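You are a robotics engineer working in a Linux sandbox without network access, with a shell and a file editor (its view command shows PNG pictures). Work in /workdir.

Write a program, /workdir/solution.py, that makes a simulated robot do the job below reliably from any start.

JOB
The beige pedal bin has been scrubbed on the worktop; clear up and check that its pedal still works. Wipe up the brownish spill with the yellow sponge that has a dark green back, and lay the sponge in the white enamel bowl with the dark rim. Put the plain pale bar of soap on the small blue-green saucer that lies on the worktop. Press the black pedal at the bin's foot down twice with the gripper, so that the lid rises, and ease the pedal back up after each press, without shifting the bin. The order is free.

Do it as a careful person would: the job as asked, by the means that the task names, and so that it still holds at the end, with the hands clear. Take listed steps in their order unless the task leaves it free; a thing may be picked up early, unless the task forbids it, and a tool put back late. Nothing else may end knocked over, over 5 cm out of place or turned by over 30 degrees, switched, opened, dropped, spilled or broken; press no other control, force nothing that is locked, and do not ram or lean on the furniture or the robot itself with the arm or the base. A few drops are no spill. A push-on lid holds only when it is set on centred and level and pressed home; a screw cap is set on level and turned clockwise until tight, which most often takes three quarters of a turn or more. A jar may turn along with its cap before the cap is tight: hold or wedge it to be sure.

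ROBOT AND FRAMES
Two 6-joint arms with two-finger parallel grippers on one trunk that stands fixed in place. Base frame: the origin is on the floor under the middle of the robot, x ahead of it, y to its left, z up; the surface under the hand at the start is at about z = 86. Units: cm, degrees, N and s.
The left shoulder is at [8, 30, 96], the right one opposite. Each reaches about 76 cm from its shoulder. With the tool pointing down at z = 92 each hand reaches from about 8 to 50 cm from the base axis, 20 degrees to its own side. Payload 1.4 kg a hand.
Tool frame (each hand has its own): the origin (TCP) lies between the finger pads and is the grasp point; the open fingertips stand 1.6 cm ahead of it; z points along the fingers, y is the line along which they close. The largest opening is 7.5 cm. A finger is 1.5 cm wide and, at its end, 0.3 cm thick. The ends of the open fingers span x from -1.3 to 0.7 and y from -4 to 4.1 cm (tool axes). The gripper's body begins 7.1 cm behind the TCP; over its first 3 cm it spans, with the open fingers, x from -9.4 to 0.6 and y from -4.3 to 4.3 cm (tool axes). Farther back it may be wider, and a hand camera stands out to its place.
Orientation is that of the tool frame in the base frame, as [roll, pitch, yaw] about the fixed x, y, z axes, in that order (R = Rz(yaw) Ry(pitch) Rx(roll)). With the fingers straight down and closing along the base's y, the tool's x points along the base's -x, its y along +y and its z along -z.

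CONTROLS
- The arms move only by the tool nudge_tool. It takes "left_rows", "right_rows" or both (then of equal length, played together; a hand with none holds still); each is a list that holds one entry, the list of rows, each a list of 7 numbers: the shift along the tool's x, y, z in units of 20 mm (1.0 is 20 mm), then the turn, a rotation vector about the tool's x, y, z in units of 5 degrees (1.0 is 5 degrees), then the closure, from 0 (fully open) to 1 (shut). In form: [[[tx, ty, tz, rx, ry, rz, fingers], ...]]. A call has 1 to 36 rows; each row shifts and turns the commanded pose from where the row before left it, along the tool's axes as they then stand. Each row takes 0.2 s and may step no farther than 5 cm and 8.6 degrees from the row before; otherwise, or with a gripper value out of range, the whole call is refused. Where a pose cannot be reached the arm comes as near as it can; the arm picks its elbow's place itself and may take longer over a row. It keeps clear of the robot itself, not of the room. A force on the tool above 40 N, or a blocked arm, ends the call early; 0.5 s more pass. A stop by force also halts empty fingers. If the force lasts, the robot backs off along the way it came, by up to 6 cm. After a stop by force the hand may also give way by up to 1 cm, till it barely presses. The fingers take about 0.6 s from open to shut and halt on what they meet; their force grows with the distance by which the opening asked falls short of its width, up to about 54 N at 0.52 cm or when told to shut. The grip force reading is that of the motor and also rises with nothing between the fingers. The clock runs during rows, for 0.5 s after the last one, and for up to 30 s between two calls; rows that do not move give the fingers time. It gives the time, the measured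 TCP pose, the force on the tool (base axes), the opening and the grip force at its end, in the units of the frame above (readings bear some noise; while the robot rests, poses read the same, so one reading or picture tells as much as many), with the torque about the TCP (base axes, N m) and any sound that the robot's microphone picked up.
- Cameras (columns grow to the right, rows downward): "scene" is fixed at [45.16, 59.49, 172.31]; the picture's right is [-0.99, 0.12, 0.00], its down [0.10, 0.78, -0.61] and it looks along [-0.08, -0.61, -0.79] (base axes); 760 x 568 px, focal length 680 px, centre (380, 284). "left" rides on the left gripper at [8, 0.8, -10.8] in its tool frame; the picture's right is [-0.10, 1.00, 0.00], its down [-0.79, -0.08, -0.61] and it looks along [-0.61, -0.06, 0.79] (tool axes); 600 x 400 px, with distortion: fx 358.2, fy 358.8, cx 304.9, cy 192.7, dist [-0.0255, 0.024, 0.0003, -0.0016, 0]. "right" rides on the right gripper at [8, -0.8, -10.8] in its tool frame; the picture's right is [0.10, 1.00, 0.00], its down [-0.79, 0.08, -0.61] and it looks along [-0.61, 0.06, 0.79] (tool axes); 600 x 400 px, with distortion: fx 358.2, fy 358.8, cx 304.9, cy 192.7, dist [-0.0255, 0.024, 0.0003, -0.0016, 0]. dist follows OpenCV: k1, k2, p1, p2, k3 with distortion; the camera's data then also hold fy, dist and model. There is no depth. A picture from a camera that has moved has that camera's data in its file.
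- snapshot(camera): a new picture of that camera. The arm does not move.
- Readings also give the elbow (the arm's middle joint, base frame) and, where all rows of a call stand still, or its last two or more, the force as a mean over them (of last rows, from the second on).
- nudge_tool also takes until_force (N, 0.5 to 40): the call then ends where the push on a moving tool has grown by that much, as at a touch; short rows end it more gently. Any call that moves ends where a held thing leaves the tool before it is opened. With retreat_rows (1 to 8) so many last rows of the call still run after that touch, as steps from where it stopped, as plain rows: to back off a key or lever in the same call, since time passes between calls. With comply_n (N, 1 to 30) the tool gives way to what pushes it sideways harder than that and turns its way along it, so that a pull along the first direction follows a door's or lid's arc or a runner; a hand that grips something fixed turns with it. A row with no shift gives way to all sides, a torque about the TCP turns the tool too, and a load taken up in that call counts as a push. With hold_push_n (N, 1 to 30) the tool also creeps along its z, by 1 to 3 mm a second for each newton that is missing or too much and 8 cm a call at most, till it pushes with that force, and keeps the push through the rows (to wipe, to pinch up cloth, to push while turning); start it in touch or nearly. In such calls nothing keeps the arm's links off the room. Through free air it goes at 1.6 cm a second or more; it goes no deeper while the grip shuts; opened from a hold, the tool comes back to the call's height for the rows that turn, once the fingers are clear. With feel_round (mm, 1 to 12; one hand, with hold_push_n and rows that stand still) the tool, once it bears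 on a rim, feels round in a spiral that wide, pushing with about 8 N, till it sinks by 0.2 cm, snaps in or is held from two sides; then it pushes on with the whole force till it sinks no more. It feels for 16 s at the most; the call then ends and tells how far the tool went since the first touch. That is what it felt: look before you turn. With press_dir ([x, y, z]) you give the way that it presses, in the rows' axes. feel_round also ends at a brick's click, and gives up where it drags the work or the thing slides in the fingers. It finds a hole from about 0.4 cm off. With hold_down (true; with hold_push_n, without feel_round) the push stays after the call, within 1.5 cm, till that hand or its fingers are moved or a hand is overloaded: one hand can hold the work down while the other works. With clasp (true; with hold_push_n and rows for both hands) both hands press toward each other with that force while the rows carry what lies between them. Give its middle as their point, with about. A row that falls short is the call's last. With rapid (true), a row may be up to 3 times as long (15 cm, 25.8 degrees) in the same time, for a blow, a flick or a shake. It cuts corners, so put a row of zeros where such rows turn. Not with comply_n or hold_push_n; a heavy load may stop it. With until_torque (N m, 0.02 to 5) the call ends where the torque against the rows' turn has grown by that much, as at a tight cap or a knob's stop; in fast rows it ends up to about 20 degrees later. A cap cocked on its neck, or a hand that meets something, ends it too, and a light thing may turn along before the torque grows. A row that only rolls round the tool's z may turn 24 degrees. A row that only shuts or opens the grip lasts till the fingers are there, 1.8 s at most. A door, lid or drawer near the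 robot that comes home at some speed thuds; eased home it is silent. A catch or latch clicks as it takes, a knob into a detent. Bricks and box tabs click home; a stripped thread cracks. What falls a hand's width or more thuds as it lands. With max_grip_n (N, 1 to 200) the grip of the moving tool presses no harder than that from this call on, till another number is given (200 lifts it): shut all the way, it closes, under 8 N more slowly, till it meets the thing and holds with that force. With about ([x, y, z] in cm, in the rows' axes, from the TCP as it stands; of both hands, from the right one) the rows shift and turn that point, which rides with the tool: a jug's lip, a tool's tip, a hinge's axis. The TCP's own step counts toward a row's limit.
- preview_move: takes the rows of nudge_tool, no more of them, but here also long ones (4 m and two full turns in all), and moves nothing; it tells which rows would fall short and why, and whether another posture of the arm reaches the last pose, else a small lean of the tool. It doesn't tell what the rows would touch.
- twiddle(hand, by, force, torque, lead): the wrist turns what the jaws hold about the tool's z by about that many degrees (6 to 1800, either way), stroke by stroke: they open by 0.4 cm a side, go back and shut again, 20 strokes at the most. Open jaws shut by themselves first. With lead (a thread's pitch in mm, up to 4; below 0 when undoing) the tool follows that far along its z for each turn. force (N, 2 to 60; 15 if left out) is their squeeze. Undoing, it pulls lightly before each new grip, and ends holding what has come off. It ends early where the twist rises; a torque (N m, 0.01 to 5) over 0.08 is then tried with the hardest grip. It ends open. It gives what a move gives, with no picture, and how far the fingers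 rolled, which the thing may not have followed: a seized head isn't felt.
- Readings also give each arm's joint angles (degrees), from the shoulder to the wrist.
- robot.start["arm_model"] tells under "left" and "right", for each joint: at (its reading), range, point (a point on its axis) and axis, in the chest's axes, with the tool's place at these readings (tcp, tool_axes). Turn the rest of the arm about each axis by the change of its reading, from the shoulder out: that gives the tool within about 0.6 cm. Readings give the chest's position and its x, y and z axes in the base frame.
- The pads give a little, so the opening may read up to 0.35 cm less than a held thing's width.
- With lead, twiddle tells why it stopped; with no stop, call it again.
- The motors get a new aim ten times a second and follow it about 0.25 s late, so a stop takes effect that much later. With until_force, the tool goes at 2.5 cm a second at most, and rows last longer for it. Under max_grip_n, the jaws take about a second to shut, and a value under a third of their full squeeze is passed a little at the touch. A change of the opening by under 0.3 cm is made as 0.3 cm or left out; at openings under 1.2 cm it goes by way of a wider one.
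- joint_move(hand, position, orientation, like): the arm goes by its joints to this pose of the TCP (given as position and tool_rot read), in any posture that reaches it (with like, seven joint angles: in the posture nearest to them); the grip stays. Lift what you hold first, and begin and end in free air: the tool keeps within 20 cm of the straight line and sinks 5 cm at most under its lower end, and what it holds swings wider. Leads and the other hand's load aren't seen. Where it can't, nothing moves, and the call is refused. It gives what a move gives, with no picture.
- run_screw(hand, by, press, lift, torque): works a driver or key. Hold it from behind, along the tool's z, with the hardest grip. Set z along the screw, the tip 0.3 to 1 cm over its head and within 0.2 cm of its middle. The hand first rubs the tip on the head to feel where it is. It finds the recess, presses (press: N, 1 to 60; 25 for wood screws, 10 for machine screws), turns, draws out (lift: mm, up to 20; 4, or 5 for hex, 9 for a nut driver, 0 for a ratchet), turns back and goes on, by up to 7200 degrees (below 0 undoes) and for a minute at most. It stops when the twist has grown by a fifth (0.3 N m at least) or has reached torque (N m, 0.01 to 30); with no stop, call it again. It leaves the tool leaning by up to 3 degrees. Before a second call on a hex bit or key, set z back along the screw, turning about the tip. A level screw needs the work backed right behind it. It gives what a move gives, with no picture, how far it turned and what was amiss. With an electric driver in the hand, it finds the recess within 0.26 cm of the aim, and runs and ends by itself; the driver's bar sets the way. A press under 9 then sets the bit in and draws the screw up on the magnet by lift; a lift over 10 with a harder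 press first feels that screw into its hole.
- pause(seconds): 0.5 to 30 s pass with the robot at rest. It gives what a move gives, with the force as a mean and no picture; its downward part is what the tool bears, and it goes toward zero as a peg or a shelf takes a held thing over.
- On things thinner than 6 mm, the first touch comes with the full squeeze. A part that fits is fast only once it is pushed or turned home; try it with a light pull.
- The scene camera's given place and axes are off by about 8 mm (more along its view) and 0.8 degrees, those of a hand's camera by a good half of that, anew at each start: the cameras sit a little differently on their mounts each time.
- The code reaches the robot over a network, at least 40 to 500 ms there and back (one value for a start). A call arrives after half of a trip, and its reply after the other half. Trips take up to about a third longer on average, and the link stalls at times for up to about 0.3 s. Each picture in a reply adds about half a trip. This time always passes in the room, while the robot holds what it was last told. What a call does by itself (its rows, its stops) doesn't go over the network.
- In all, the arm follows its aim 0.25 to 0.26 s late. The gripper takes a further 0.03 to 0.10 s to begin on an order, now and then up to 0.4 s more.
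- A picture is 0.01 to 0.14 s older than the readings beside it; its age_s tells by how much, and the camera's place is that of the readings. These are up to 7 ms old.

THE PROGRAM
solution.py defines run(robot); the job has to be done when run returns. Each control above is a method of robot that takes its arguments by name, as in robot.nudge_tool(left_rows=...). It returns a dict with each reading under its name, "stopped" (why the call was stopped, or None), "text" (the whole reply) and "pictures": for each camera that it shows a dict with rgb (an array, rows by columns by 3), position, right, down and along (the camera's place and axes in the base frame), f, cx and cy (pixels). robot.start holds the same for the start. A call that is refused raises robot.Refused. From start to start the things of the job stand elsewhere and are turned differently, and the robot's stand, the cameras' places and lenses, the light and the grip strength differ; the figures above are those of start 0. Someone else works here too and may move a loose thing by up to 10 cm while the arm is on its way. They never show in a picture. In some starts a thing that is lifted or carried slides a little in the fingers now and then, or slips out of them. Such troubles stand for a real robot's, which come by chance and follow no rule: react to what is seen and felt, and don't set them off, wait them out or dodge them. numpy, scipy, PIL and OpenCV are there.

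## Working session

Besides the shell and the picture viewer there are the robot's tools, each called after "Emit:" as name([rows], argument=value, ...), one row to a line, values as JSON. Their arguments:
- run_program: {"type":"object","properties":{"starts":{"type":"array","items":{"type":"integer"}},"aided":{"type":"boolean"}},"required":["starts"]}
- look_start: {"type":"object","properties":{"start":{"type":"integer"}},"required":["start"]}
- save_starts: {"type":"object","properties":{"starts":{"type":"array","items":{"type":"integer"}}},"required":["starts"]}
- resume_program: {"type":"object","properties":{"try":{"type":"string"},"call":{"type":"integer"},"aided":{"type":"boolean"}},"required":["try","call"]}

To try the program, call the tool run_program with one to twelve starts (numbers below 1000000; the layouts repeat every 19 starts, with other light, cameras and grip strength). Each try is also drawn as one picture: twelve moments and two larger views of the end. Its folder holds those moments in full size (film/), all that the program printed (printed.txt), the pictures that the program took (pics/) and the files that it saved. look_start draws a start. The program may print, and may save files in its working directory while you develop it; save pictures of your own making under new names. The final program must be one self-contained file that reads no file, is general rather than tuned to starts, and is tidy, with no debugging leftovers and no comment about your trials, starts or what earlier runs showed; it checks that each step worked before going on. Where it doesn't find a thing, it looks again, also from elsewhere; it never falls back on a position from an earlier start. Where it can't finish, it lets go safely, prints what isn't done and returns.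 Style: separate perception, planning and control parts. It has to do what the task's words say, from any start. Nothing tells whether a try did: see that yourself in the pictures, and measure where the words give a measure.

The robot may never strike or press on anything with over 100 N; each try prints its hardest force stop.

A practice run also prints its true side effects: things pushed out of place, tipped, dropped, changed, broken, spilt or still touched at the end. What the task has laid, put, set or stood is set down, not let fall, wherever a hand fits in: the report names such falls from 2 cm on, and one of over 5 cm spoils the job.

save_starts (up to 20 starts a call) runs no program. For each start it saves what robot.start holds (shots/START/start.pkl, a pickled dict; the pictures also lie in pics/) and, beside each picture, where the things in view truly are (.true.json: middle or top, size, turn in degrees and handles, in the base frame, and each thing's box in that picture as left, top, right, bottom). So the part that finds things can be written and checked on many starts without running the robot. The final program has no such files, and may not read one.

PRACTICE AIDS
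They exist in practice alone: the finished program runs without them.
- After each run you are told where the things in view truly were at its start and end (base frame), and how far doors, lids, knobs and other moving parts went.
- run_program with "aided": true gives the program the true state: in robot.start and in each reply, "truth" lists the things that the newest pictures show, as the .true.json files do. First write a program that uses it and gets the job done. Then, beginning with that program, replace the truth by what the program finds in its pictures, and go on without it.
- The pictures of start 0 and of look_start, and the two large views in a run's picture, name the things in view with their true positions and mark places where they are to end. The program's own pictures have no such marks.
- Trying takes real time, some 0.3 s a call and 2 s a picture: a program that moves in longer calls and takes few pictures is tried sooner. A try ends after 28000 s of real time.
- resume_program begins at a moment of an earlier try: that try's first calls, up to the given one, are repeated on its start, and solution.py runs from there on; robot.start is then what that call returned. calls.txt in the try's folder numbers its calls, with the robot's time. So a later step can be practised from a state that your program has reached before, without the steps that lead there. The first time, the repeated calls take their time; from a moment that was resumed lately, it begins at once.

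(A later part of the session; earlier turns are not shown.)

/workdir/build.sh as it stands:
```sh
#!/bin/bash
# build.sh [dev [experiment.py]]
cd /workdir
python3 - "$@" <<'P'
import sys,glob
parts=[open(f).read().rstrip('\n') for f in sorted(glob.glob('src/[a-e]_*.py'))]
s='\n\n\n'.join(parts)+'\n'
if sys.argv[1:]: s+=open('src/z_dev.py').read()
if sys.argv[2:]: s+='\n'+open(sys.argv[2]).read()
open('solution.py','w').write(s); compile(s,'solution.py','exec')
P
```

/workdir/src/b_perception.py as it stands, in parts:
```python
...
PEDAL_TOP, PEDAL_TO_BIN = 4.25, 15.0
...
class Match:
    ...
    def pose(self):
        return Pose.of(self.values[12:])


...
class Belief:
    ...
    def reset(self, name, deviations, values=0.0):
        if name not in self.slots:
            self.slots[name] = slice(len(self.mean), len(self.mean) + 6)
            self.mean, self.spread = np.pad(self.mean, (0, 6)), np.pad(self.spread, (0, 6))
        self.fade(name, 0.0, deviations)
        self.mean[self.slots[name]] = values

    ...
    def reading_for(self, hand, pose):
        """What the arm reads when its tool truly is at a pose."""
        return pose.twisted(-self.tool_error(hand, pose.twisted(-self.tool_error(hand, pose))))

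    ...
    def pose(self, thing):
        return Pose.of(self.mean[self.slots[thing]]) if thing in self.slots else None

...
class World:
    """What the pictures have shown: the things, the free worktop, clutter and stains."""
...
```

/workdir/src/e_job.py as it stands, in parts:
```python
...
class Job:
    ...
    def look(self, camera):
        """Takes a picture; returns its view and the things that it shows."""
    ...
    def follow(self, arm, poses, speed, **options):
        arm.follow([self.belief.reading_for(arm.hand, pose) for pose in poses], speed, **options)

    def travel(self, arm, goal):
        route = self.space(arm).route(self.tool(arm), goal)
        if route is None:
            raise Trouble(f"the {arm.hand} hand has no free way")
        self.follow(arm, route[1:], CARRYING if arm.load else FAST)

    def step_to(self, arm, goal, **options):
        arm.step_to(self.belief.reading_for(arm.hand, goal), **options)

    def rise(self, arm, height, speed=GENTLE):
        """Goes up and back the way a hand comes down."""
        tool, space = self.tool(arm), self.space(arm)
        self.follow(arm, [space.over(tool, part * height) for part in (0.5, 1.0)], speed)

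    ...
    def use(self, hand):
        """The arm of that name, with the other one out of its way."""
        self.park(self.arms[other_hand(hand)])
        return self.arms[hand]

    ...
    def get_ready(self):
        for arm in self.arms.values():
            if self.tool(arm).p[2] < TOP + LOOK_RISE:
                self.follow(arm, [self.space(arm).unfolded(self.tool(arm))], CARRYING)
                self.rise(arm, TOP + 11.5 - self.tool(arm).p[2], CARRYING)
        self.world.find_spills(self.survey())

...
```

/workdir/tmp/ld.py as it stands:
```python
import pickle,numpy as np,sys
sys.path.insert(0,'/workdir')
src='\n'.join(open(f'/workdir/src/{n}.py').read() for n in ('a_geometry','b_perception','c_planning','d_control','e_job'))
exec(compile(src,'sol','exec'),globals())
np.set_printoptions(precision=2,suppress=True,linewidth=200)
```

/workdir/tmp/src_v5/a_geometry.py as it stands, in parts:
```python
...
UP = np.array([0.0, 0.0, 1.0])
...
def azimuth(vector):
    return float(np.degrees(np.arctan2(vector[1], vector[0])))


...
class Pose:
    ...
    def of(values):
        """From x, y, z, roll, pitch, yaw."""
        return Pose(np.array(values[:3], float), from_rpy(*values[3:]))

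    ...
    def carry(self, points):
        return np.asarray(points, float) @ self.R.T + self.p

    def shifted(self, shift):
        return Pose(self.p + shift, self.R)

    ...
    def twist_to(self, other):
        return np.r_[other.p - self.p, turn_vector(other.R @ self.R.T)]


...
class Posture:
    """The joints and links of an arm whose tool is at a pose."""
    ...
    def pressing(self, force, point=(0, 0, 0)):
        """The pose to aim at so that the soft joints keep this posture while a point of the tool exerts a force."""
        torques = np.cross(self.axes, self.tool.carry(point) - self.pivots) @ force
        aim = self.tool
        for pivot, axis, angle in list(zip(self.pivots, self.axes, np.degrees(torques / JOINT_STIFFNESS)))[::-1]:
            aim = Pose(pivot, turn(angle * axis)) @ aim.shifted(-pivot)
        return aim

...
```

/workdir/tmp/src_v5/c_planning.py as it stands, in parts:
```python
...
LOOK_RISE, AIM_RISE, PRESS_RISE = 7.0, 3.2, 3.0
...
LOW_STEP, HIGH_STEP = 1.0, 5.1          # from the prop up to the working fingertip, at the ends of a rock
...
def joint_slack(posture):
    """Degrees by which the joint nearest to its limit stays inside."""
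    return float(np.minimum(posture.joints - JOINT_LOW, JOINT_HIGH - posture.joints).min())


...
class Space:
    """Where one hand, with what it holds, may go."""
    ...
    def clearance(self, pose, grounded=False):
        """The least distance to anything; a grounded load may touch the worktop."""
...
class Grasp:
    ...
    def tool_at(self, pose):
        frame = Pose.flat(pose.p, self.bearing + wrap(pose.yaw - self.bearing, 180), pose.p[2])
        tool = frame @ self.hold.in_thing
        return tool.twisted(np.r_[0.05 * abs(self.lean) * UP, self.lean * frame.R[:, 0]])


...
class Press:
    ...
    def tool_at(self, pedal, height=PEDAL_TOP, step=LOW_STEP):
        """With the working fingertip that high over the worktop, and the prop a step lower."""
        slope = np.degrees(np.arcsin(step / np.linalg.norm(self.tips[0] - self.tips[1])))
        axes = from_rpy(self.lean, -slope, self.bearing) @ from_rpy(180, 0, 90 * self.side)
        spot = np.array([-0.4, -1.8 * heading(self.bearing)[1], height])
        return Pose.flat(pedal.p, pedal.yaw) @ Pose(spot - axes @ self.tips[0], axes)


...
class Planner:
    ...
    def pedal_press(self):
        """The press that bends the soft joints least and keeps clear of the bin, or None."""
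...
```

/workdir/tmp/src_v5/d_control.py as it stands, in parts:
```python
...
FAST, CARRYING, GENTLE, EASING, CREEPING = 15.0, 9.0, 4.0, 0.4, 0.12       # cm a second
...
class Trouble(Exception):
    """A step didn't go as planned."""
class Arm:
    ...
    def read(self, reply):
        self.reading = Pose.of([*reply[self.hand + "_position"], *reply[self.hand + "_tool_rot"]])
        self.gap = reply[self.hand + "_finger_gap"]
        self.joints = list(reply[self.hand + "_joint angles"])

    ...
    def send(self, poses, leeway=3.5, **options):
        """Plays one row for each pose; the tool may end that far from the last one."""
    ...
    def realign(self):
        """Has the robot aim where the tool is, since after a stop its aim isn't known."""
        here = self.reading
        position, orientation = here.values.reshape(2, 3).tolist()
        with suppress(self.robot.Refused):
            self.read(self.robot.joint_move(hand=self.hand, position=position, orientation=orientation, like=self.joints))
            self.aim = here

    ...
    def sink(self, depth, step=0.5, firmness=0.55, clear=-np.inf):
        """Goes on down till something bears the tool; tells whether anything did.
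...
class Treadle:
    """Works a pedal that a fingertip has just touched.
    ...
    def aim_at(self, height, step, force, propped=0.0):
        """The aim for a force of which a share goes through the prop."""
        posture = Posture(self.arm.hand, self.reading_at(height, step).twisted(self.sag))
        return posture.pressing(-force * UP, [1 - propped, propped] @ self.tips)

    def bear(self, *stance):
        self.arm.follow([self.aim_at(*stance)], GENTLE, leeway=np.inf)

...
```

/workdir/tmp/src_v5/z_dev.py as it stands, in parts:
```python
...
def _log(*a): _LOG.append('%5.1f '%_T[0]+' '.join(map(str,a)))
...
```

```bash
cd /workdir && for r in 023 024 025 026 028; do f=$(ls -d runs/${r}_* | head -1); echo "== $f"; grep -n "EASING\b.*=" $f/solution.py | head -2; sed -n '/def ease_up/,/^$/p' $f/solution.py | cut -c1-200; sed -n '/^def experiment/,$p' $f/solution.py | cut -c1-260 | head -30; done
```

```text
== runs/023_start2
1121:FAST, CARRYING, GENTLE, EASING = 15.0, 9.0, 4.0, 0.25       # cm a second
    def ease_up(self):
        """Takes the force off with the pedal down, then lets it rise at a creep."""
        self.bear(1.0, max(self.sunk - 0.4, 0))
        depths = np.arange(self.depth, -1.4, -EASING * ROW_TIME)
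        self.arm.send([self.aim_at(1.0, depth) for depth in depths])

def experiment(self):
    arm=self.arms['left']; s=arm.reading
    def pv(name,goal):
        st=s.inverse@goal
        try: r=self.robot.preview_move(left_rows=[[[*(st.p/2).tolist(),*(turn_vector(st.R)/5).tolist(),0]]])['text']
        except Exception as e: r=str(e)
        print(name,Posture('left',goal).joints.round().tolist(),r.replace('\n',' ')[:130])
    for dx,dz,tilt in ((0,2,41),(0,6,41),(0,10,41),(1,6,41),(3,6,41),(0,6,25),(-2,0,41),(-4,0,25),(-6,0,15),(-9,6,0),(-4,14,25),(-6,18,25)):
        pv(str((dx,dz,tilt)),Pose.tool(s.p+[dx,0,dz],0,tilt))
== runs/024_start2
1121:FAST, CARRYING, GENTLE, EASING = 15.0, 9.0, 4.0, 0.25       # cm a second
    def ease_up(self):
        """Takes the force off with the pedal down, then lets it rise at a creep."""
        self.bear(1.0, max(self.sunk - 0.4, 0))
        depths = np.arange(self.depth, -1.4, -EASING * ROW_TIME)
        self.arm.send([self.aim_at(1.0, depth) for depth in depths])

def experiment(self):
    arm=self.arms['left']; s=arm.reading; o=[]
    def pv(goals):
        line=[s,*goals]; st=[a.inverse@b for a,b in zip(line,line[1:])]
        r=self.robot.preview_move(left_rows=[[[*(x.p/2).tolist(),*(turn_vector(x.R)/5).tolist(),0] for x in st]])['text']
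        return 'ok' if 'fall short' not in r else r[r.find('(row'):][:75]
    print(s.carry([8.7,.8,-11.7]))
    for d in ((3,0,0),(5,0,2),(5,0,7),(2,0,7),(0,0,5),(0,3,3),(0,-3,3),(6,0,4)): print(d,pv([s.shifted(np.array(d,float))]))
    a=s.shifted([6,0,0]); b=Pose.tool([34,30,95],0,30)
    for z,tilt in ((88,45),(94,45),(100,45),(106,30),(94,20)):
        g=Pose.tool([14,30,z],0,tilt); print(z,tilt,g.carry([8.7,.8,-11.7]).round(),pv([a,b,Pose.tool([34,30,z],0,tilt),g]))
== runs/025_start0
1139:FAST, CARRYING, GENTLE, EASING, CREEPING = 15.0, 9.0, 4.0, 0.4, 0.1       # cm a second
    def ease_up(self):
        """Sets the prop down and rocks the working finger up, at a creep where the lid comes home."""
        self.bear(LOW_STEP, LOW_STEP, self.ROCKING_FORCE, 0.6)
        slow = PEDAL_TOP - 1.0
        steps = np.r_[np.arange(LOW_STEP, slow, EASING * ROW_TIME), np.arange(slow, HIGH_STEP, CREEPING * ROW_TIME)]
        shares = np.interp(steps, [LOW_STEP, PEDAL_TOP], [0.6, 0.35])
        self.arm.send([self.aim_at(step, step, self.ROCKING_FORCE, share) for step, share in zip(steps, shares)], leeway=np.inf)
        self.bear(HIGH_STEP, HIGH_STEP, 0.0)

def experiment(self):
    self.get_ready()
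    self.press_pedal()
== runs/026_start0
1139:FAST, CARRYING, GENTLE, EASING, CREEPING = 15.0, 9.0, 4.0, 0.4, 0.1       # cm a second
    def ease_up(self):
        """Sets the prop down and rocks the working finger up, at a creep where the lid comes home."""
        self.bear(LOW_STEP, LOW_STEP, self.ROCKING_FORCE, 0.6)
        slow = PEDAL_TOP - 1.0
        steps = np.r_[np.arange(LOW_STEP, slow, EASING * ROW_TIME), np.arange(slow, HIGH_STEP, CREEPING * ROW_TIME)]
        shares = np.interp(steps, [LOW_STEP, PEDAL_TOP], [0.6, 0.35])
        self.arm.send([self.aim_at(step, step, self.ROCKING_FORCE, share) for step, share in zip(steps, shares)], leeway=np.inf)
        self.bear(HIGH_STEP, HIGH_STEP, 0.0)

def experiment(self):
    global CREEPING
    self.get_ready()
    press = self.planner.pedal_press(); arm = self.use(press.hand)
    self.travel(arm, press.tool_at(self.belief.pose("pedal"), PEDAL_TOP + PRESS_RISE))
    self.look(arm.hand, ["pedal"]); out=[]
    for CREEPING in (0.2,0.06,0.03)*3:
        m=len(_REC); self.press_once(arm, press)
        out.append((CREEPING,[('%.2f'%np.subtract(*Pose.of([*r['left_position'],*r['left_tool_rot']]).carry(press.tips)[:,2])) for _,_,r in _REC[m:] if 'thud' in str(r.get('heard'))]))
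    print(out); self.look(arm.hand, ["pedal"])
== runs/028_start2
1143:FAST, CARRYING, GENTLE, EASING, CREEPING = 15.0, 9.0, 4.0, 0.4, 0.12       # cm a second
    def ease_up(self):
        """Sets the prop down and rocks the working finger up, at a creep where the lid comes home."""
        self.bear(LOW_STEP, LOW_STEP, self.ROCKING_FORCE, 0.6)
        slow = PEDAL_TOP - 1.0
        steps = np.r_[np.arange(LOW_STEP, slow, EASING * ROW_TIME), np.arange(slow, HIGH_STEP, CREEPING * ROW_TIME)]
        shares = np.interp(steps, [LOW_STEP, PEDAL_TOP], [0.6, 0.35])
        self.arm.send([self.aim_at(step, step, self.ROCKING_FORCE, share) for step, share in zip(steps, shares)], leeway=np.inf)
        self.bear(HIGH_STEP, HIGH_STEP, 0.0)
```

```bash
cd /workdir && export OMP_NUM_THREADS=1 && cat > tmp/t_thud.py <<'EOF'
exec(open('/workdir/tmp/ld.py').read())
import glob,collections
out=collections.defaultdict(list)
for d in sorted(glob.glob('runs/03[0-6]_*')):
    try: rec=pickle.load(open(d+'/rec.pkl','rb'))
    except Exception: continue
    ped=None
    for n,k,r in rec:
        for t in r.get('truth',[]):
            if t['name']=='pedal' and ped is None: ped=tuple(t['centre'][:2])
    for i,(n,k,r) in enumerate(rec):
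        if n=='nudge_tool' and 'left_rows' in k and len(k['left_rows'][0])==36 and rec[i+1][0]=='nudge_tool' and len(rec[i+1][1].get('left_rows',[[]])[0])==36 and i+2<len(rec) and len(rec[i+2][1].get('left_rows',[[]])[0])==35:
            th=['thud' in str(rec[j][2].get('heard')) for j in range(i,i+4)]
            P=[Pose.of([*rec[j][2]['left_position'],*rec[j][2]['left_tool_rot']]) for j in range(i,i+3)]
            y=P[1].R[:,1]; y=y*np.sign(y[2]); J=rec[i+1][2]['left_joint angles']
            out[(ped,round(azimuth(y)/15)*15)].append((int(np.argmax(th)) if any(th) else -1,[round(7.8*abs(p.R[2,1]),2) for p in P],J))
for k,v in sorted(out.items()):
    print(k,len(v),collections.Counter(x[0] for x in v),np.mean([x[1] for x in v],0).round(2),np.std([x[1] for x in v],0).round(2),v[0][2])
EOF
python3 tmp/t_thud.py
```

```text
Traceback (most recent call last):
  File "/workdir/tmp/t_thud.py", line 12, in <module>
    if n=='nudge_tool' and 'left_rows' in k and len(k['left_rows'][0])==36 and rec[i+1][0]=='nudge_tool' and len(rec[i+1][1].get('left_rows',[[]])[0])==36 and i+2<len(rec) and len(rec[i+2][1].get('left_rows',[[]])[0])==35:
                                                                               ~~~^^^^^
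IndexError: list index out of range
```

```bash
cd /workdir && export OMP_NUM_THREADS=1 && sed -i 's/for i,(n,k,r) in enumerate(rec):/for i,(n,k,r) in enumerate(rec[:-4]):/' tmp/t_thud.py && python3 tmp/t_thud.py
```

```text
((50.0, 15.0), -15) 6 Counter({-1: 3, 2: 3}) [3.41 4.23 4.88] [0.03 0.03 0.03] [36.3, 22.9, 0.0, 111.4, 25.1, 124.4, -65.1]
((50.0, 30.0), 0) 6 Counter({2: 5, -1: 1}) [3.03 3.88 4.52] [0.08 0.07 0.06] [-18.7, 18.7, 0.0, 118.5, 21.7, 56.0, 73.4]
((50.0, 35.0), 0) 14 Counter({2: 13, -1: 1}) [3.23 4.07 4.73] [0.22 0.19 0.2 ] [-26.1, 21.1, 0.0, 113.4, 28.1, 55.3, 63.9]
((50.0, 45.0), 15) 8 Counter({2: 6, -1: 2}) [3.14 3.97 4.64] [0.04 0.04 0.04] [-36.9, 22.5, 0.0, 111.2, 25.2, 56.8, 71.5]
((55.0, 20.0), -15) 20 Counter({2: 13, -1: 7}) [3.45 4.25 4.94] [0.13 0.12 0.11] [28.0, 22.8, 0.0, 111.1, 16.5, 120.9, -80.3]
((55.0, 20.0), 0) 4 Counter({2: 3, -1: 1}) [3.5  4.29 4.99] [0.05 0.05 0.02] [28.7, 27.9, 0.0, 99.6, 29.4, 119.9, -64.0]
((55.0, 25.0), 0) 6 Counter({2: 5, -1: 1}) [2.79 3.69 4.36] [0.1  0.09 0.06] [-8.0, 25.5, 0.0, 108.7, 20.8, 62.3, 83.2]
((55.0, 30.0), 0) 72 Counter({2: 53, -1: 17, 1: 2}) [3.19 4.05 4.7 ] [0.21 0.19 0.18] [-16.4, 24.6, 0.0, 109.7, 20.4, 57.7, 77.5]
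((55.0, 50.0), 30) 8 Counter({2: 4, -1: 4}) [3.34 4.16 4.87] [0.05 0.05 0.03] [-34.2, 26.8, 0.0, 106.0, 17.0, 64.7, 86.2]
```

```bash
cd /workdir && export OMP_NUM_THREADS=1 && cat > tmp/t_var.py <<'EOF'
exec(open('/workdir/tmp/ld.py').read())
@dataclass(frozen=True)
class P2(Press):
    gap: float=7.5
    @property
    def tips(self):
        corner = -1.1 if self.lean * self.side > 0 else 0.5
        return np.array([[corner, self.gap/2 * self.side, 1.6], [corner, -(self.gap/2+.3) * self.side, 1.6]])
W=World(); W.belief.reset('pedal',[.1]*6,[55,30,86,0,0,0]); pedal=W.belief.pose('pedal')
for gap in (7.5,5.5,4.8):
    res=[]
    top=min(5.1,(gap+.3)*np.sin(np.radians(63)))
    sp=Space(W,'left',gap=gap,ignored=['pedal'])
    for b,l,s in product(range(-90,91,15),range(-48,49,6),(1,-1)):
        if l==0: continue
        p=P2('left',b,l,s,gap); T=p.tool_at(pedal,4.25,4.25); Q=Posture('left',T)
        poses=[p.tool_at(pedal),p.tool_at(pedal,1,1).shifted(.6*UP),p.tool_at(pedal,top,top).shifted(.6*UP)]
        if min(joint_slack(Posture('left',x)) for x in poses)<8 or min(sp.clearance(x) for x in poses)<0.2: continue
        tips=T.carry(p.tips); sens=np.cross(Q.axes,tips[0]-tips[1])[:,2]
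        load=np.cross(Q.axes,tips[0]-Q.pivots)@(15*UP)/100
        T0=p.tool_at(pedal); bend=T0.twist_to(Posture('left',T0).pressing(-16*UP,p.tips[0]))
        line=(tips[0]-tips[1])/np.linalg.norm(tips[0]-tips[1]); tw=np.r_[np.cross(np.radians(line),T.p-tips[0]),line]
        rates=np.linalg.solve(Q.jacobian,tw)
        res.append((np.linalg.norm(sens*[1,.3,.5,1,1,.6]),b,l,s,Q.joints.round(),sens.round(1),load.round(1),np.linalg.norm(bend[3:]).round(),rates.round(1)))
    res.sort(key=lambda r:r[0]); print('gap',gap,len(res))
    for r in res[:8]+res[len(res)//2:len(res)//2+2]: print(' %.1f'%r[0],*r[1:])
    if gap==7.5:
        print('B'); res.sort(key=lambda r:-np.abs(r[-1][1:]/[.4,.5,1,1,1]).min())
        for r in res[:10]: print(' %.1f'%r[0],*r[1:])
EOF
python3 tmp/t_var.py
```

```text
gap 7.5 58
 4.9 -75 48 -1 [ 16.  20. 120. -13. -22. -25.] [-0.   0.2  0.2  0.2  4.  -4.9] [ 0.  -6.8 -5.4 -2.4  1.1 -0.7] 25.0 [-0.1 -0.3  1.2 -1.9 -0.5 -0.5]
 4.9 75 -48 1 [-16.  20. 120. -13.  22.  25.] [ 0.   0.2  0.2  0.2 -4.   4.9] [ 0.  -6.8 -5.4 -2.4 -1.1  0.7] 25.0 [-0.1  0.3 -1.2  1.9 -0.5 -0.5]
 5.2 60 -48 1 [-11.  15. 128. -18.   6.  37.] [ 0.  -2.1 -2.1 -2.1 -3.5  4.9] [ 0.  -6.9 -5.9 -3.  -0.7  0.7] 27.0 [-0.3  0.2 -0.9  1.6 -0.9 -0.3]
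 5.2 -60 48 -1 [ 11.  15. 128. -18.  -6. -37.] [-0.  -2.1 -2.1 -2.1  3.5 -4.9] [ 0.  -6.9 -5.9 -3.   0.7 -0.7] 27.0 [-0.3 -0.2  0.9 -1.6 -0.9 -0.3]
 5.2 75 -42 1 [-17.  22. 113.  -1.  25.  22.] [ 0.   0.2  0.2  0.2 -4.5  4.4] [ 0.  -6.7 -5.3 -2.  -1.3  0.7] 23.0 [-0.1  0.5 -1.3  1.9 -0.4 -0.5]
 5.2 -75 42 -1 [ 17.  22. 113.  -1. -25. -22.] [-0.   0.2  0.2  0.2  4.5 -4.4] [ 0.  -6.7 -5.3 -2.   1.3 -0.7] 23.0 [-0.1 -0.5  1.3 -1.9 -0.4 -0.5]
 5.3 60 -42 1 [-13.  16. 122.  -9.  11.  35.] [ 0.  -1.9 -1.9 -1.9 -4.   4.4] [ 0.  -6.9 -5.8 -2.6 -0.9  0.7] 24.0 [-0.3  0.3 -1.   1.6 -0.8 -0.3]
 5.3 -60 42 -1 [ 13.  16. 122.  -9. -11. -35.] [-0.  -1.9 -1.9 -1.9  4.  -4.4] [ 0.  -6.9 -5.8 -2.6  0.9 -0.7] 24.0 [-0.3 -0.3  1.  -1.6 -0.8 -0.3]
 7.6 -15 12 1 [ -5.  15. 119.  11.   6.  98.] [-0.  -6.4 -6.4 -6.4  0.9 -1.4] [ 0.  -7.  -5.9 -2.7 -0.6  0.2] 17.0 [-0.5  0.1  0.1 -0.3 -1.3 -0.4]
 7.6 0 18 1 [-13.  22. 110.  19.  25.  78.] [ 0.  -6.4 -6.4 -6.4 -1.3 -2. ] [ 0.  -6.8 -5.3 -2.  -1.5  0.1] 16.0 [-0.4  0.5 -0.4  0.3 -1.2 -0.5]
B
 7.9 0 -42 1 [ 13.  22. 108.  29. -48. 107.] [ 0.  -6.4 -6.4 -6.4  1.4  4.4] [ 0.  -6.8 -5.3 -1.9  1.6  0.7] 16.0 [-0.4 -0.6  0.6 -0.9 -1.1 -0.9]
 7.9 0 42 -1 [ -13.   22.  108.   29.   48. -107.] [ 0.  -6.4 -6.4 -6.4 -1.4 -4.4] [ 0.  -6.8 -5.3 -1.9 -1.6 -0.7] 16.0 [-0.4  0.6 -0.6  0.9 -1.1 -0.9]
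 7.8 0 -36 -1 [ 19.  33. 100.  29. -44. -67.] [ 0.  -6.2 -6.2 -6.2  2.   3.8] [ 0.  -6.6 -4.4 -1.1  2.3  0. ] 16.0 [-0.2 -0.7  0.8 -0.8 -1.  -0.7]
 7.8 0 36 1 [-19.  33. 100.  29.  44.  67.] [ 0.  -6.2 -6.2 -6.2 -2.  -3.8] [ 0.  -6.6 -4.4 -1.1 -2.3 -0. ] 16.0 [-0.2  0.7 -0.8  0.8 -1.  -0.7]
 7.3 -15 -18 -1 [ 17.  30.  96.  34. -32. -58.] [-0.  -5.5 -5.5 -5.5  3.3  2. ] [ 0.  -6.7 -4.7 -1.2  2.  -0.1] 13.0 [-0.3 -0.7  0.9 -1.  -0.9 -0.6]
 7.3 15 18 1 [-17.  30.  96.  34.  32.  58.] [ 0.  -5.5 -5.5 -5.5 -3.3 -2. ] [ 0.  -6.7 -4.7 -1.2 -2.   0.1] 13.0 [-0.3  0.7 -0.9  1.  -0.9 -0.6]
 7.7 0 -30 -1 [ 18.  29. 104.  25. -38. -71.] [ 0.  -6.2 -6.2 -6.2  1.8  3.3] [ 0.  -6.6 -4.7 -1.4  2.  -0. ] 16.0 [-0.3 -0.6  0.6 -0.6 -1.1 -0.6]
 7.7 0 30 1 [-18.  29. 104.  25.  38.  71.] [ 0.  -6.2 -6.2 -6.2 -1.8 -3.3] [ 0.  -6.6 -4.7 -1.4 -2.   0. ] 16.0 [-0.3  0.6 -0.6  0.6 -1.1 -0.6]
 7.9 0 -36 1 [ 11.  19. 111.  24. -41. 102.] [ 0.  -6.4 -6.4 -6.4  1.1  3.8] [ 0.  -6.9 -5.6 -2.2  1.2  0.7] 16.0 [-0.5 -0.4  0.5 -0.6 -1.2 -0.7]
 7.9 0 36 -1 [ -11.   19.  111.   24.   41. -102.] [ 0.  -6.4 -6.4 -6.4 -1.1 -3.8] [ 0.  -6.9 -5.6 -2.2 -1.2 -0.7] 16.0 [-0.5  0.4 -0.5  0.6 -1.2 -0.7]
gap 5.5 58
 2.8 75 -48 1 [-19.  23. 123. -24.  33.  36.] [ 0.   0.3  0.3  0.3 -2.1  2.9] [ 0.  -6.7 -5.1 -2.3 -1.1  0.7] 25.0 [-0.2  0.2 -1.1  1.9 -0.7 -0.6]
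 2.8 -75 48 -1 [ 19.  23. 123. -24. -33. -36.] [-0.   0.3  0.3  0.3  2.1 -2.9] [ 0.  -6.7 -5.1 -2.3  1.1 -0.7] 25.0 [-0.2 -0.2  1.1 -1.9 -0.7 -0.6]
 2.8 60 -48 1 [-14.  18. 133. -33.  15.  47.] [ 0.  -1.1 -1.1 -1.1 -1.8  2.9] [ 0.  -6.8 -5.6 -3.  -0.7  0.7] 26.0 [-0.3  0.1 -0.8  1.5 -1.  -0.4]
 2.8 -60 48 -1 [ 14.  18. 133. -33. -15. -47.] [-0.  -1.1 -1.1 -1.1  1.8 -2.9] [ 0.  -6.8 -5.6 -3.   0.7 -0.7] 26.0 [-0.3 -0.1  0.8 -1.5 -1.  -0.4]
 2.8 -60 42 -1 [ 16.  19. 127. -24. -21. -45.] [-0.  -1.  -1.  -1.   2.1 -2.6] [ 0.  -6.8 -5.5 -2.7  0.9 -0.7] 24.0 [-0.3 -0.2  0.9 -1.5 -1.  -0.4]
 2.8 60 -42 1 [-16.  19. 127. -24.  21.  45.] [ 0.  -1.  -1.  -1.  -2.1  2.6] [ 0.  -6.8 -5.5 -2.7 -0.9  0.7] 24.0 [-0.3  0.2 -0.9  1.5 -1.  -0.4]
 2.9 -60 36 -1 [ 17.  21. 121. -15. -27. -42.] [-0.  -0.9 -0.9 -0.9  2.4 -2.3] [ 0.  -6.7 -5.3 -2.4  1.2 -0.7] 22.0 [-0.2 -0.4  1.1 -1.6 -0.9 -0.5]
 2.9 60 -36 1 [-17.  21. 121. -15.  27.  42.] [ 0.  -0.9 -0.9 -0.9 -2.4  2.3] [ 0.  -6.7 -5.3 -2.4 -1.2  0.7] 22.0 [-0.2  0.4 -1.1  1.6 -0.9 -0.5]
 4.4 -30 42 -1 [  1.  13. 136. -28.  17. -68.] [-0.  -3.4 -3.4 -3.4  1.1 -2.6] [ 0.  -7.  -6.1 -3.4 -0.  -0.7] 22.0 [-0.6  0.1  0.3 -0.7 -1.4 -0.2]
 4.5 30 -48 1 [  2.  15. 137. -32. -25.  70.] [ 0.  -3.5 -3.5 -3.5 -0.9  2.9] [ 0.  -7.  -6.  -3.5  0.2  0.7] 23.0 [-0.6 -0.2 -0.2  0.7 -1.4 -0.1]
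gap 4.8 58
 1.8 60 -42 1 [-17.  23. 131. -36.  27.  53.] [ 0.  -0.6 -0.6 -0.6 -1.3  1.9] [ 0.  -6.7 -5.2 -2.7 -0.9  0.7] 24.0 [-0.3  0.2 -0.9  1.5 -1.1 -0.5]
 1.8 -60 42 -1 [ 17.  23. 131. -36. -27. -53.] [-0.  -0.6 -0.6 -0.6  1.3 -1.9] [ 0.  -6.7 -5.2 -2.7  0.9 -0.7] 24.0 [-0.3 -0.2  0.9 -1.5 -1.1 -0.5]
 1.8 60 -48 1 [-15.  22. 135. -45.  21.  55.] [ 0.  -0.7 -0.7 -0.7 -1.1  2.1] [ 0.  -6.8 -5.3 -3.1 -0.7  0.8] 26.0 [-0.4  0.  -0.7  1.4 -1.2 -0.4]
 1.8 -60 48 -1 [ 15.  22. 135. -45. -21. -55.] [-0.  -0.7 -0.7 -0.7  1.1 -2.1] [ 0.  -6.8 -5.3 -3.1  0.7 -0.8] 26.0 [-0.4 -0.   0.7 -1.4 -1.2 -0.4]
 1.9 -75 48 -1 [ 21.  27. 125. -34. -39. -45.] [-0.   0.3  0.3  0.3  1.3 -2.1] [ 0.  -6.6 -4.8 -2.3  1.1 -0.8] 25.0 [-0.2 -0.2  1.  -1.8 -0.9 -0.7]
 1.9 75 -48 1 [-21.  27. 125. -34.  39.  45.] [ 0.   0.3  0.3  0.3 -1.3  2.1] [ 0.  -6.6 -4.8 -2.3 -1.1  0.8] 25.0 [-0.2  0.2 -1.   1.8 -0.9 -0.7]
 1.9 60 -36 1 [-19.  24. 125. -27.  33.  49.] [ 0.  -0.5 -0.5 -0.5 -1.5  1.7] [ 0.  -6.7 -5.  -2.4 -1.2  0.7] 22.0 [-0.2  0.3 -1.   1.6 -1.  -0.6]
 1.9 -60 36 -1 [ 19.  24. 125. -27. -33. -49.] [-0.  -0.5 -0.5 -0.5  1.5 -1.7] [ 0.  -6.7 -5.  -2.4  1.2 -0.7] 22.0 [-0.2 -0.3  1.  -1.6 -1.  -0.6]
 3.1 -30 42 -1 [  2.  17. 141. -43.  14. -72.] [-0.  -2.4 -2.4 -2.4  0.6 -1.9] [ 0.  -7.  -5.8 -3.6  0.1 -0.7] 22.0 [-0.6  0.1  0.2 -0.6 -1.5 -0.2]
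 3.2 -30 48 -1 [ -1.  18. 142. -47.  23. -73.] [-0.  -2.5 -2.5 -2.5  0.5 -2.1] [ 0.  -7.  -5.7 -3.7 -0.1 -0.8] 23.0 [-0.6  0.3  0.1 -0.6 -1.5 -0.1]
```

```bash
cd /workdir && export OMP_NUM_THREADS=1 && cat > tmp/t_thud2.py <<'EOF'
exec(open('/workdir/tmp/ld.py').read())
import glob
for d in sorted(glob.glob('runs/036_*')):
    rec=pickle.load(open(d+'/rec.pkl','rb')); line=''
    for i,(n,k,r) in enumerate(rec):
        if n=='nudge_tool' and 'left_rows' in k and i>100 and (len(k['left_rows'][0])>=35 and r['left_position'][2]<92):
            T={t['name']:t for t in r.get('truth',[])}
            P=Pose.of([*r['left_position'],*r['left_tool_rot']])
            line+=' | %.2f %s %s%s'%(7.8*abs(P.R[2,1]),T.get('pedal',{}).get('now'),T.get('pedal bin lid',{}).get('now'),'T' if r.get('heard') else '')
    print(d[5:],line)
EOF
python3 tmp/t_thud2.py
```

```text
036_start114  | 3.03 2.5 None | 3.88 0.6 None | 4.55 -0.0 NoneT | 3.18 2.2 None | 4.01 0.3 None | 4.60 -0.0 NoneT
036_start119  | 2.67 2.7 None | 3.58 0.7 None | 4.28 -0.0 NoneT | 2.78 2.5 None | 3.63 0.6 None | 4.32 -0.0 None
036_start120  | 3.17 2.6 26.9 | 4.00 0.6 6.7 | 4.64 -0.0 -0.0 | 3.20 2.5 26.1 | 4.03 0.6 6.0 | 4.65 -0.0 -0.0T
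036_start123  | 3.12 2.4 None | 3.98 0.4 None | 4.62 -0.0 NoneT | 3.15 2.3 None | 3.98 0.4 None | 4.66 -0.0 None
036_start124  | 3.21 2.6 27.1 | 4.08 0.6 6.0 | 4.70 -0.0 -0.0T | 3.30 2.4 24.8 | 4.12 0.5 4.9 | 4.78 -0.0 -0.0T
036_start125  | 3.27 3.1 None | 4.05 1.2 12.9 | 4.76 -0.0 -0.0 | 3.25 3.1 None | 4.02 1.3 13.7 | 4.77 -0.0 -0.0T
036_start128  | 3.43 2.8 None | 4.21 0.9 None | 4.90 -0.0 NoneT | 3.39 2.8 None | 4.20 0.9 None | 4.92 -0.0 NoneT
036_start129  | 3.03 2.6 27.0 | 3.89 0.6 6.7 | 4.51 -0.0 -0.0T | 2.97 2.7 28.5 | 3.83 0.8 8.0 | 4.47 -0.0 -0.0T
036_start130  | 3.10 2.5 26.5 | 3.94 0.6 6.5 | 4.56 -0.0 -0.0 | 3.04 2.7 27.8 | 3.85 0.8 8.6 | 4.56 -0.0 -0.0T
036_start135  | 3.19 2.1 None | 4.08 0.1 None | 4.68 -0.0 NoneT | 3.23 2.0 None | 4.04 0.2 None | 4.71 -0.0 NoneT
036_start136  | 3.50 3.3 None | 4.31 1.3 13.5 | 5.05 -0.0 -0.0T | 3.61 3.0 None | 4.33 1.2 12.8 | 5.05 -0.0 -0.0
036_start154  | 3.17 2.2 22.9 | 4.00 0.3 3.5 | 4.66 -0.0 -0.0T | 3.04 2.5 25.9 | 3.91 0.5 5.6 | 4.61 -0.0 -0.0
```

```bash
cd /workdir && cat > tmp/x_sweep.py <<'EOF'

def experiment(self):
    from dataclasses import replace
    self.get_ready()
    press = self.planner.pedal_press(); arm = self.use(press.hand); sg=np.sign(press.lean)
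    self.travel(arm, press.tool_at(self.belief.pose("pedal"), PEDAL_TOP + PRESS_RISE))
    self.look(arm.hand); pedal=self.belief.pose("pedal"); self.look("scene"); _log('XX',press)
    def now():
        T={t['name']:t for t in _REC[-1][2].get('truth',[])}
        return T.get('pedal',{}).get('now',9), T.get('pedal bin lid',{}).get('now')
    def trial(name,la,lb,rows,rate,start):
        for height in (1.4, 0.5): self.step_to(arm, press.tool_at(pedal, PEDAL_TOP + height))
        if not arm.sink(2.1, step=0.3, firmness=0.3): raise Trouble('missed')
        cur=[press]
        t = Treadle(arm, press.tips, lambda h, s: self.belief.reading_for(arm.hand, cur[0].tool_at(pedal, h, s)))
        t.press(); t.bear(LOW_STEP, LOW_STEP, 12, 0.6)
        def aim(lean,step):
            cur[0]=replace(press,lean=sg*lean); return t.aim_at(step,step,12,np.interp(step,[LOW_STEP,PEDAL_TOP],[0.6,0.35]))
        def go(l0,l1,s0,s1,n):
            m=len(_REC); arm.send([aim(l,s) for l,s in zip(np.linspace(l0,l1,n+1)[1:],np.linspace(s0,s1,n+1)[1:])],leeway=np.inf)
            p,l=now(); return ' %.1f%s%s'%(p,'' if l is None else '/%.1f'%l,'T' if any('thud' in str(r.get('heard')) for _,_,r in _REC[m:]) else '')
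        pre=la+(la-lb)/abs(la-lb)*3 if la!=lb else la
        o=go(abs(press.lean),pre,LOW_STEP,3.1,20); s=3.1; o+=go(pre,la,s,s+.2,5); s+=.2
        while now()[0]>start and s<5:
            ds=np.clip((now()[0]-start)*.43*.8,.08,.5); o+=go(la,la,s,s+ds,int(ds/.05)+1); s+=ds
        o+=' |'
        for k in range(4):
            o+=go(la,lb,s,s+rate*rows*.2,rows); s+=rate*rows*.2; la,lb=lb,la
            if now()[0]<0.05 and (now()[1] or 0)<0.05: break
        o+=' |'+go(la,la,s,s+.3,10); s+=.3; o+=go(la,abs(press.lean),s,max(s,HIGH_STEP),10); cur[0]=press
        t.bear(HIGH_STEP, HIGH_STEP, 0.0)
        self.follow(arm, [press.tool_at(pedal, HIGH_STEP + 1, HIGH_STEP), press.tool_at(pedal, PEDAL_TOP + 2.4)], GENTLE)
        _log('XX',name,o)
    for rep in range(2):
        for v in (('up4',8,36,36,.08,.7),('dn4',36,8,36,.08,.7),('up7',8,36,20,.08,.5),('dn7',36,8,20,.08,.5),('up4s',8,36,36,.04,.5)):
            try: trial(*v)
            except Trouble as e:
                _log('XX',v[0],'TROUBLE',e); arm.realign(); self.rise(arm,4); self.travel(arm, press.tool_at(pedal, PEDAL_TOP + PRESS_RISE))
EOF
./build.sh dev tmp/x_sweep.py
```

```text
(no output)
```

Emit:
run_program(starts=[10,13,16,17,18,2], aided=true)

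```text
start 10: the program ran to its end; ended at 499 s after 297 calls; force stops 0; side effects: sponge was laid on the spill, not wiped over it; picture: runs/038_start10/film.png
truly, at the start (base frame, cm): sponge middle [43.9, -23.3, 87.6]; corn basin middle [68.5, -18.3, 88.8], turned 127.0 degrees; olive soap bar middle [41.2, 4.1, 87.7], turned -165.0 degrees; saucer middle [70.4, 5.6, 86.6], turned -101.0 degrees; pedal middle [55.0, 30.0, 89.9], turned to -0.0 degrees (shut 0.0, open 6.0); utensil drawer middle [55.4, 38.7, 70.8], slid to 0.0 (shut 0.0, open 35.1); garlic middle [55.0, -40.0, 88.1], turned -90.0 degrees; pedal bin middle [70.0, 30.0, 103.2], turned -90.0 degrees; towel drawer middle [55.5, -9.4, 70.9], slid to 0.0 (shut 0.0, open 35.1); odds drawer middle [55.5, -55.0, 70.8], slid to 0.0 (shut 0.0, open 35.1)
truly, at the end (base frame, cm): sponge middle [43.9, -23.3, 87.6]; corn basin middle [68.5, -18.3, 88.8], turned 127.0 degrees; olive soap bar middle [41.2, 4.1, 87.7], turned -165.0 degrees; saucer middle [70.4, 5.6, 86.6], turned -101.0 degrees; pedal middle [55.0, 30.0, 89.9], turned to -0.0 degrees (shut 0.0, open 6.0); pedal bin middle [70.0, 30.0, 103.2], turned -90.0 degrees; utensil drawer middle [55.4, 38.7, 70.8], slid to 0.0 (shut 0.0, open 35.1); pedal bin lid middle [69.9, 30.0, 122.3], turned to -0.0 degrees (shut 0.0, open 94.0); garlic middle [55.0, -40.0, 88.1], turned -90.0 degrees
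truly, parts that move: pedal turns from 0 (shut) to 6 (open) degrees: -0 at the start, -0 to 6.5 on the way, -0 at the end; utensil drawer slides from 0 (shut) to 351 (open) mm: 0 at the start, 0 to 0 on the way, 0 at the end; towel drawer slides from 0 (shut) to 351 (open) mm: 0 at the start, 0 to 0 on the way, 0 at the end; odds drawer slides from 0 (shut) to 351 (open) mm: 0 at the start, 0 to 0 on the way, 0 at the end; pedal bin lid turns from 0 (shut) to 94 (open) degrees: -0 at the start, -0 to 31.1 on the way, -0 at the end
cpu 7 heard ['click', 'click', 'thud', 'click', 'thud', 'click', 'click', 'click', 'thud', 'click', 'thud', 'click', 'click', 'thud', 'click'] []

start 13: the program ran to its end; ended at 514 s after 305 calls; force stops 0; side effects: sponge was laid on the spill, not wiped over it; picture: runs/038_start13/film.png
truly, at the start (base frame, cm): sponge middle [44.3, -33.3, 87.6]; corn basin middle [72.7, -16.1, 88.8], turned -133.0 degrees; olive soap bar middle [42.0, 3.0, 87.7], turned -73.0 degrees; saucer middle [61.4, 6.6, 86.6], turned -104.0 degrees; pedal middle [55.0, 30.0, 89.9], turned to -0.0 degrees (shut 0.0, open 6.0); utensil drawer middle [55.4, 38.7, 70.8], slid to 0.0 (shut 0.0, open 35.1); garlic middle [55.0, -40.0, 88.1], turned -90.0 degrees; odds drawer middle [55.5, -55.0, 70.8], slid to 0.0 (shut 0.0, open 35.1); pedal bin middle [70.0, 30.0, 103.2], turned -90.0 degrees
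truly, at the end (base frame, cm): sponge middle [44.3, -33.3, 87.6]; corn basin middle [72.7, -16.1, 88.8], turned -133.0 degrees; olive soap bar middle [42.0, 3.0, 87.7], turned -73.0 degrees; saucer middle [61.4, 6.6, 86.6], turned -104.0 degrees; pedal middle [55.0, 30.0, 89.9], turned to -0.0 degrees (shut 0.0, open 6.0); pedal bin middle [70.0, 30.0, 103.2], turned -90.0 degrees; utensil drawer middle [55.4, 38.7, 70.8], slid to 0.0 (shut 0.0, open 35.1); pedal bin lid middle [69.9, 30.0, 122.3], turned to -0.0 degrees (shut 0.0, open 94.0)
truly, parts that move: pedal turns from 0 (shut) to 6 (open) degrees: -0 at the start, -0 to 6.5 on the way, -0 at the end; utensil drawer slides from 0 (shut) to 351 (open) mm: 0 at the start, 0 to 0 on the way, 0 at the end; odds drawer slides from 0 (shut) to 351 (open) mm: 0 at the start, 0 to 0 on the way, 0 at the end; pedal bin lid turns from 0 (shut) to 94 (open) degrees: -0 at the start, -0 to 33.9 on the way, -0 at the end; towel drawer slides from 0 (shut) to 351 (open) mm: 0 at the start, 0 to 0 on the way, 0 at the end
cpu 6 heard ['click', 'click', 'click', 'click', 'thud', 'click', 'click', 'click', 'thud', 'click', 'click', 'click'] []

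start 16: the program ran to its end; ended at 557 s after 288 calls; force stops 0; side effects: sponge was laid on the spill, not wiped over it; picture: runs/038_start16/film.png
truly, at the start (base frame, cm): sponge middle [46.9, -32.7, 87.6]; corn basin middle [74.9, -26.8, 88.8], turned 173.0 degrees; olive soap bar middle [44.8, 6.2, 87.7], turned -90.0 degrees; saucer middle [59.5, 6.1, 86.6], turned -86.0 degrees; pedal middle [55.0, 30.0, 89.9], turned to -0.0 degrees (shut 0.0, open 6.0); utensil drawer middle [55.4, 38.7, 70.8], slid to 0.0 (shut 0.0, open 35.1); garlic middle [55.0, -40.0, 88.1], turned -90.0 degrees; odds drawer middle [55.5, -55.0, 70.8], slid to 0.0 (shut 0.0, open 35.1); pedal bin middle [70.0, 30.0, 103.2], turned -90.0 degrees
truly, at the end (base frame, cm): sponge middle [46.9, -32.7, 87.6]; corn basin middle [74.9, -26.8, 88.8], turned 173.0 degrees; olive soap bar middle [44.8, 6.2, 87.7], turned -90.0 degrees; saucer middle [59.5, 6.1, 86.6], turned -86.0 degrees; pedal middle [55.0, 30.0, 89.9], turned to -0.0 degrees (shut 0.0, open 6.0); pedal bin middle [70.0, 30.0, 103.2], turned -90.0 degrees; pedal bin lid middle [69.9, 30.0, 122.3], turned to -0.0 degrees (shut 0.0, open 94.0); garlic middle [55.0, -40.0, 88.1], turned -90.0 degrees
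truly, parts that move: pedal turns from 0 (shut) to 6 (open) degrees: -0 at the start, -0 to 6.5 on the way, -0 at the end; utensil drawer slides from 0 (shut) to 351 (open) mm: 0 at the start, 0 to 0 on the way, 0 at the end; odds drawer slides from 0 (shut) to 351 (open) mm: 0 at the start, 0 to 0 on the way, 0 at the end; pedal bin lid turns from 0 (shut) to 94 (open) degrees: -0 at the start, -0 to 33.1 on the way, -0 at the end; towel drawer slides from 0 (shut) to 351 (open) mm: 0 at the start, 0 to 0 on the way, 0 at the end
cpu 6 heard ['click', 'click', 'click', 'click', 'thud', 'click', 'click', 'click', 'click', 'click', 'thud', 'click'] []

start 17: the program ran to its end; ended at 508 s after 300 calls; force stops 0; side effects: sponge was laid on the spill, not wiped over it; picture: runs/038_start17/film.png
truly, at the start (base frame, cm): sponge middle [49.9, -28.5, 87.6]; corn basin middle [69.3, -27.2, 88.8], turned -74.0 degrees; olive soap bar middle [50.8, 4.5, 87.7], turned -5.0 degrees; saucer middle [67.4, 4.1, 86.6], turned 171.0 degrees; pedal middle [55.0, 30.0, 89.9], turned to -0.0 degrees (shut 0.0, open 6.0); utensil drawer middle [55.4, 38.7, 70.8], slid to 0.0 (shut 0.0, open 35.1); garlic middle [55.0, -40.0, 88.1], turned -90.0 degrees; odds drawer middle [55.5, -55.0, 70.8], slid to 0.0 (shut 0.0, open 35.1); pedal bin middle [70.0, 30.0, 103.2], turned -90.0 degrees
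truly, at the end (base frame, cm): sponge middle [49.9, -28.5, 87.6]; corn basin middle [69.3, -27.2, 88.8], turned -74.0 degrees; olive soap bar middle [50.8, 4.5, 87.7], turned -5.0 degrees; saucer middle [67.4, 4.1, 86.6], turned 171.0 degrees; pedal middle [55.0, 30.0, 89.9], turned to -0.0 degrees (shut 0.0, open 6.0); pedal bin middle [70.0, 30.0, 103.2], turned -90.0 degrees; utensil drawer middle [55.4, 38.7, 70.8], slid to 0.0 (shut 0.0, open 35.1); pedal bin lid middle [69.9, 30.0, 122.3], turned to -0.0 degrees (shut 0.0, open 94.0); garlic middle [55.0, -40.0, 88.1], turned -90.0 degrees
truly, parts that move: pedal turns from 0 (shut) to 6 (open) degrees: -0 at the start, -0 to 6.5 on the way, -0 at the end; utensil drawer slides from 0 (shut) to 351 (open) mm: 0 at the start, 0 to 0 on the way, 0 at the end; odds drawer slides from 0 (shut) to 351 (open) mm: 0 at the start, 0 to 0 on the way, 0 at the end; pedal bin lid turns from 0 (shut) to 94 (open) degrees: -0 at the start, -0 to 32.5 on the way, -0 at the end; towel drawer slides from 0 (shut) to 351 (open) mm: 0 at the start, 0 to 0 on the way, 0 at the end
cpu 7 heard ['click', 'click', 'thud', 'click', 'thud', 'click', 'thud', 'click', 'thud', 'click', 'click', 'click', 'thud', 'click', 'click'] []

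start 18: the program ran to its end; ended at 500 s after 298 calls; force stops 0; side effects: sponge was laid on the spill, not wiped over it; picture: runs/038_start18/film.png
truly, at the start (base frame, cm): sponge middle [52.0, -24.8, 87.6]; corn basin middle [72.0, -22.8, 88.8], turned 18.0 degrees; olive soap bar middle [43.6, 9.4, 87.7], turned 49.0 degrees; saucer middle [62.0, 4.5, 86.6], turned -89.0 degrees; pedal middle [55.0, 30.0, 89.9], turned to -0.0 degrees (shut 0.0, open 6.0); garlic middle [55.0, -40.0, 88.1], turned -90.0 degrees; utensil drawer middle [55.4, 38.7, 70.8], slid to 0.0 (shut 0.0, open 35.1); pedal bin middle [70.0, 30.0, 103.2], turned -90.0 degrees; towel drawer middle [55.5, -9.4, 70.9], slid to 0.0 (shut 0.0, open 35.1); odds drawer middle [55.5, -55.0, 70.8], slid to 0.0 (shut 0.0, open 35.1)
truly, at the end (base frame, cm): sponge middle [52.0, -24.8, 87.6]; corn basin middle [72.0, -22.8, 88.8], turned 18.0 degrees; olive soap bar middle [43.6, 9.4, 87.7], turned 49.0 degrees; saucer middle [62.0, 4.5, 86.6], turned -89.0 degrees; pedal middle [55.0, 30.0, 89.9], turned to -0.0 degrees (shut 0.0, open 6.0); pedal bin middle [70.0, 30.0, 103.2], turned -90.0 degrees; utensil drawer middle [55.4, 38.7, 70.8], slid to 0.0 (shut 0.0, open 35.1); pedal bin lid middle [69.9, 30.0, 122.3], turned to -0.0 degrees (shut 0.0, open 94.0); garlic middle [55.0, -40.0, 88.1], turned -90.0 degrees
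truly, parts that move: pedal turns from 0 (shut) to 6 (open) degrees: -0 at the start, -0 to 6.5 on the way, -0 at the end; utensil drawer slides from 0 (shut) to 351 (open) mm: 0 at the start, 0 to 0 on the way, 0 at the end; towel drawer slides from 0 (shut) to 351 (open) mm: 0 at the start, 0 to 0 on the way, 0 at the end; odds drawer slides from 0 (shut) to 351 (open) mm: 0 at the start, 0 to 0 on the way, 0 at the end; pedal bin lid turns from 0 (shut) to 94 (open) degrees: -0 at the start, -0 to 33.5 on the way, -0 at the end
cpu 6 heard ['click', 'thud', 'click', 'click', 'thud', 'click', 'thud', 'click', 'click', 'click', 'click', 'click', 'click', 'thud'] []

start 2: the program ran to its end; ended at 529 s after 296 calls; force stops 0; side effects: sponge was laid on the spill, not wiped over it; picture: runs/038_start2/film.png
truly, at the start (base frame, cm): sponge middle [45.8, -22.1, 87.6]; corn basin middle [79.0, -17.4, 88.8], turned 89.0 degrees; olive soap bar middle [50.4, 8.1, 87.7], turned -119.0 degrees; saucer middle [65.4, 3.5, 86.6], turned 79.0 degrees; pedal middle [55.0, 30.0, 89.9], turned to -0.0 degrees (shut 0.0, open 6.0); garlic middle [55.0, -40.0, 88.1], turned -90.0 degrees; towel drawer middle [55.5, -9.4, 70.9], slid to 0.0 (shut 0.0, open 35.1); odds drawer middle [55.5, -55.0, 70.8], slid to 0.0 (shut 0.0, open 35.1); utensil drawer middle [55.4, 38.7, 70.8], slid to 0.0 (shut 0.0, open 35.1)
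truly, at the end (base frame, cm): sponge middle [45.8, -22.1, 87.6]; corn basin middle [79.0, -17.4, 88.8], turned 89.0 degrees; olive soap bar middle [50.4, 8.1, 87.7], turned -119.0 degrees; pedal middle [55.0, 30.0, 89.9], turned to -0.0 degrees (shut 0.0, open 6.0); pedal bin middle [70.0, 30.0, 103.2], turned -90.0 degrees; utensil drawer middle [55.4, 38.7, 70.8], slid to 0.0 (shut 0.0, open 35.1); pedal bin lid middle [69.9, 30.0, 122.3], turned to -0.0 degrees (shut 0.0, open 94.0); garlic middle [55.0, -40.0, 88.1], turned -90.0 degrees
truly, parts that move: pedal turns from 0 (shut) to 6 (open) degrees: -0 at the start, -0 to 6.5 on the way, -0 at the end; towel drawer slides from 0 (shut) to 351 (open) mm: 0 at the start, 0 to 0 on the way, 0 at the end; odds drawer slides from 0 (shut) to 351 (open) mm: 0 at the start, 0 to 0 on the way, 0 at the end; utensil drawer slides from 0 (shut) to 351 (open) mm: 0 at the start, 0 to 0 on the way, 0 at the end; pedal bin lid turns from 0 (shut) to 94 (open) degrees: -0 at the start, -0 to 32.5 on the way, -0 at the end
cpu 7 heard ['click', 'thud', 'click', 'thud', 'click', 'click', 'click', 'click', 'click', 'click', 'click', 'thud', 'click'] []
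```

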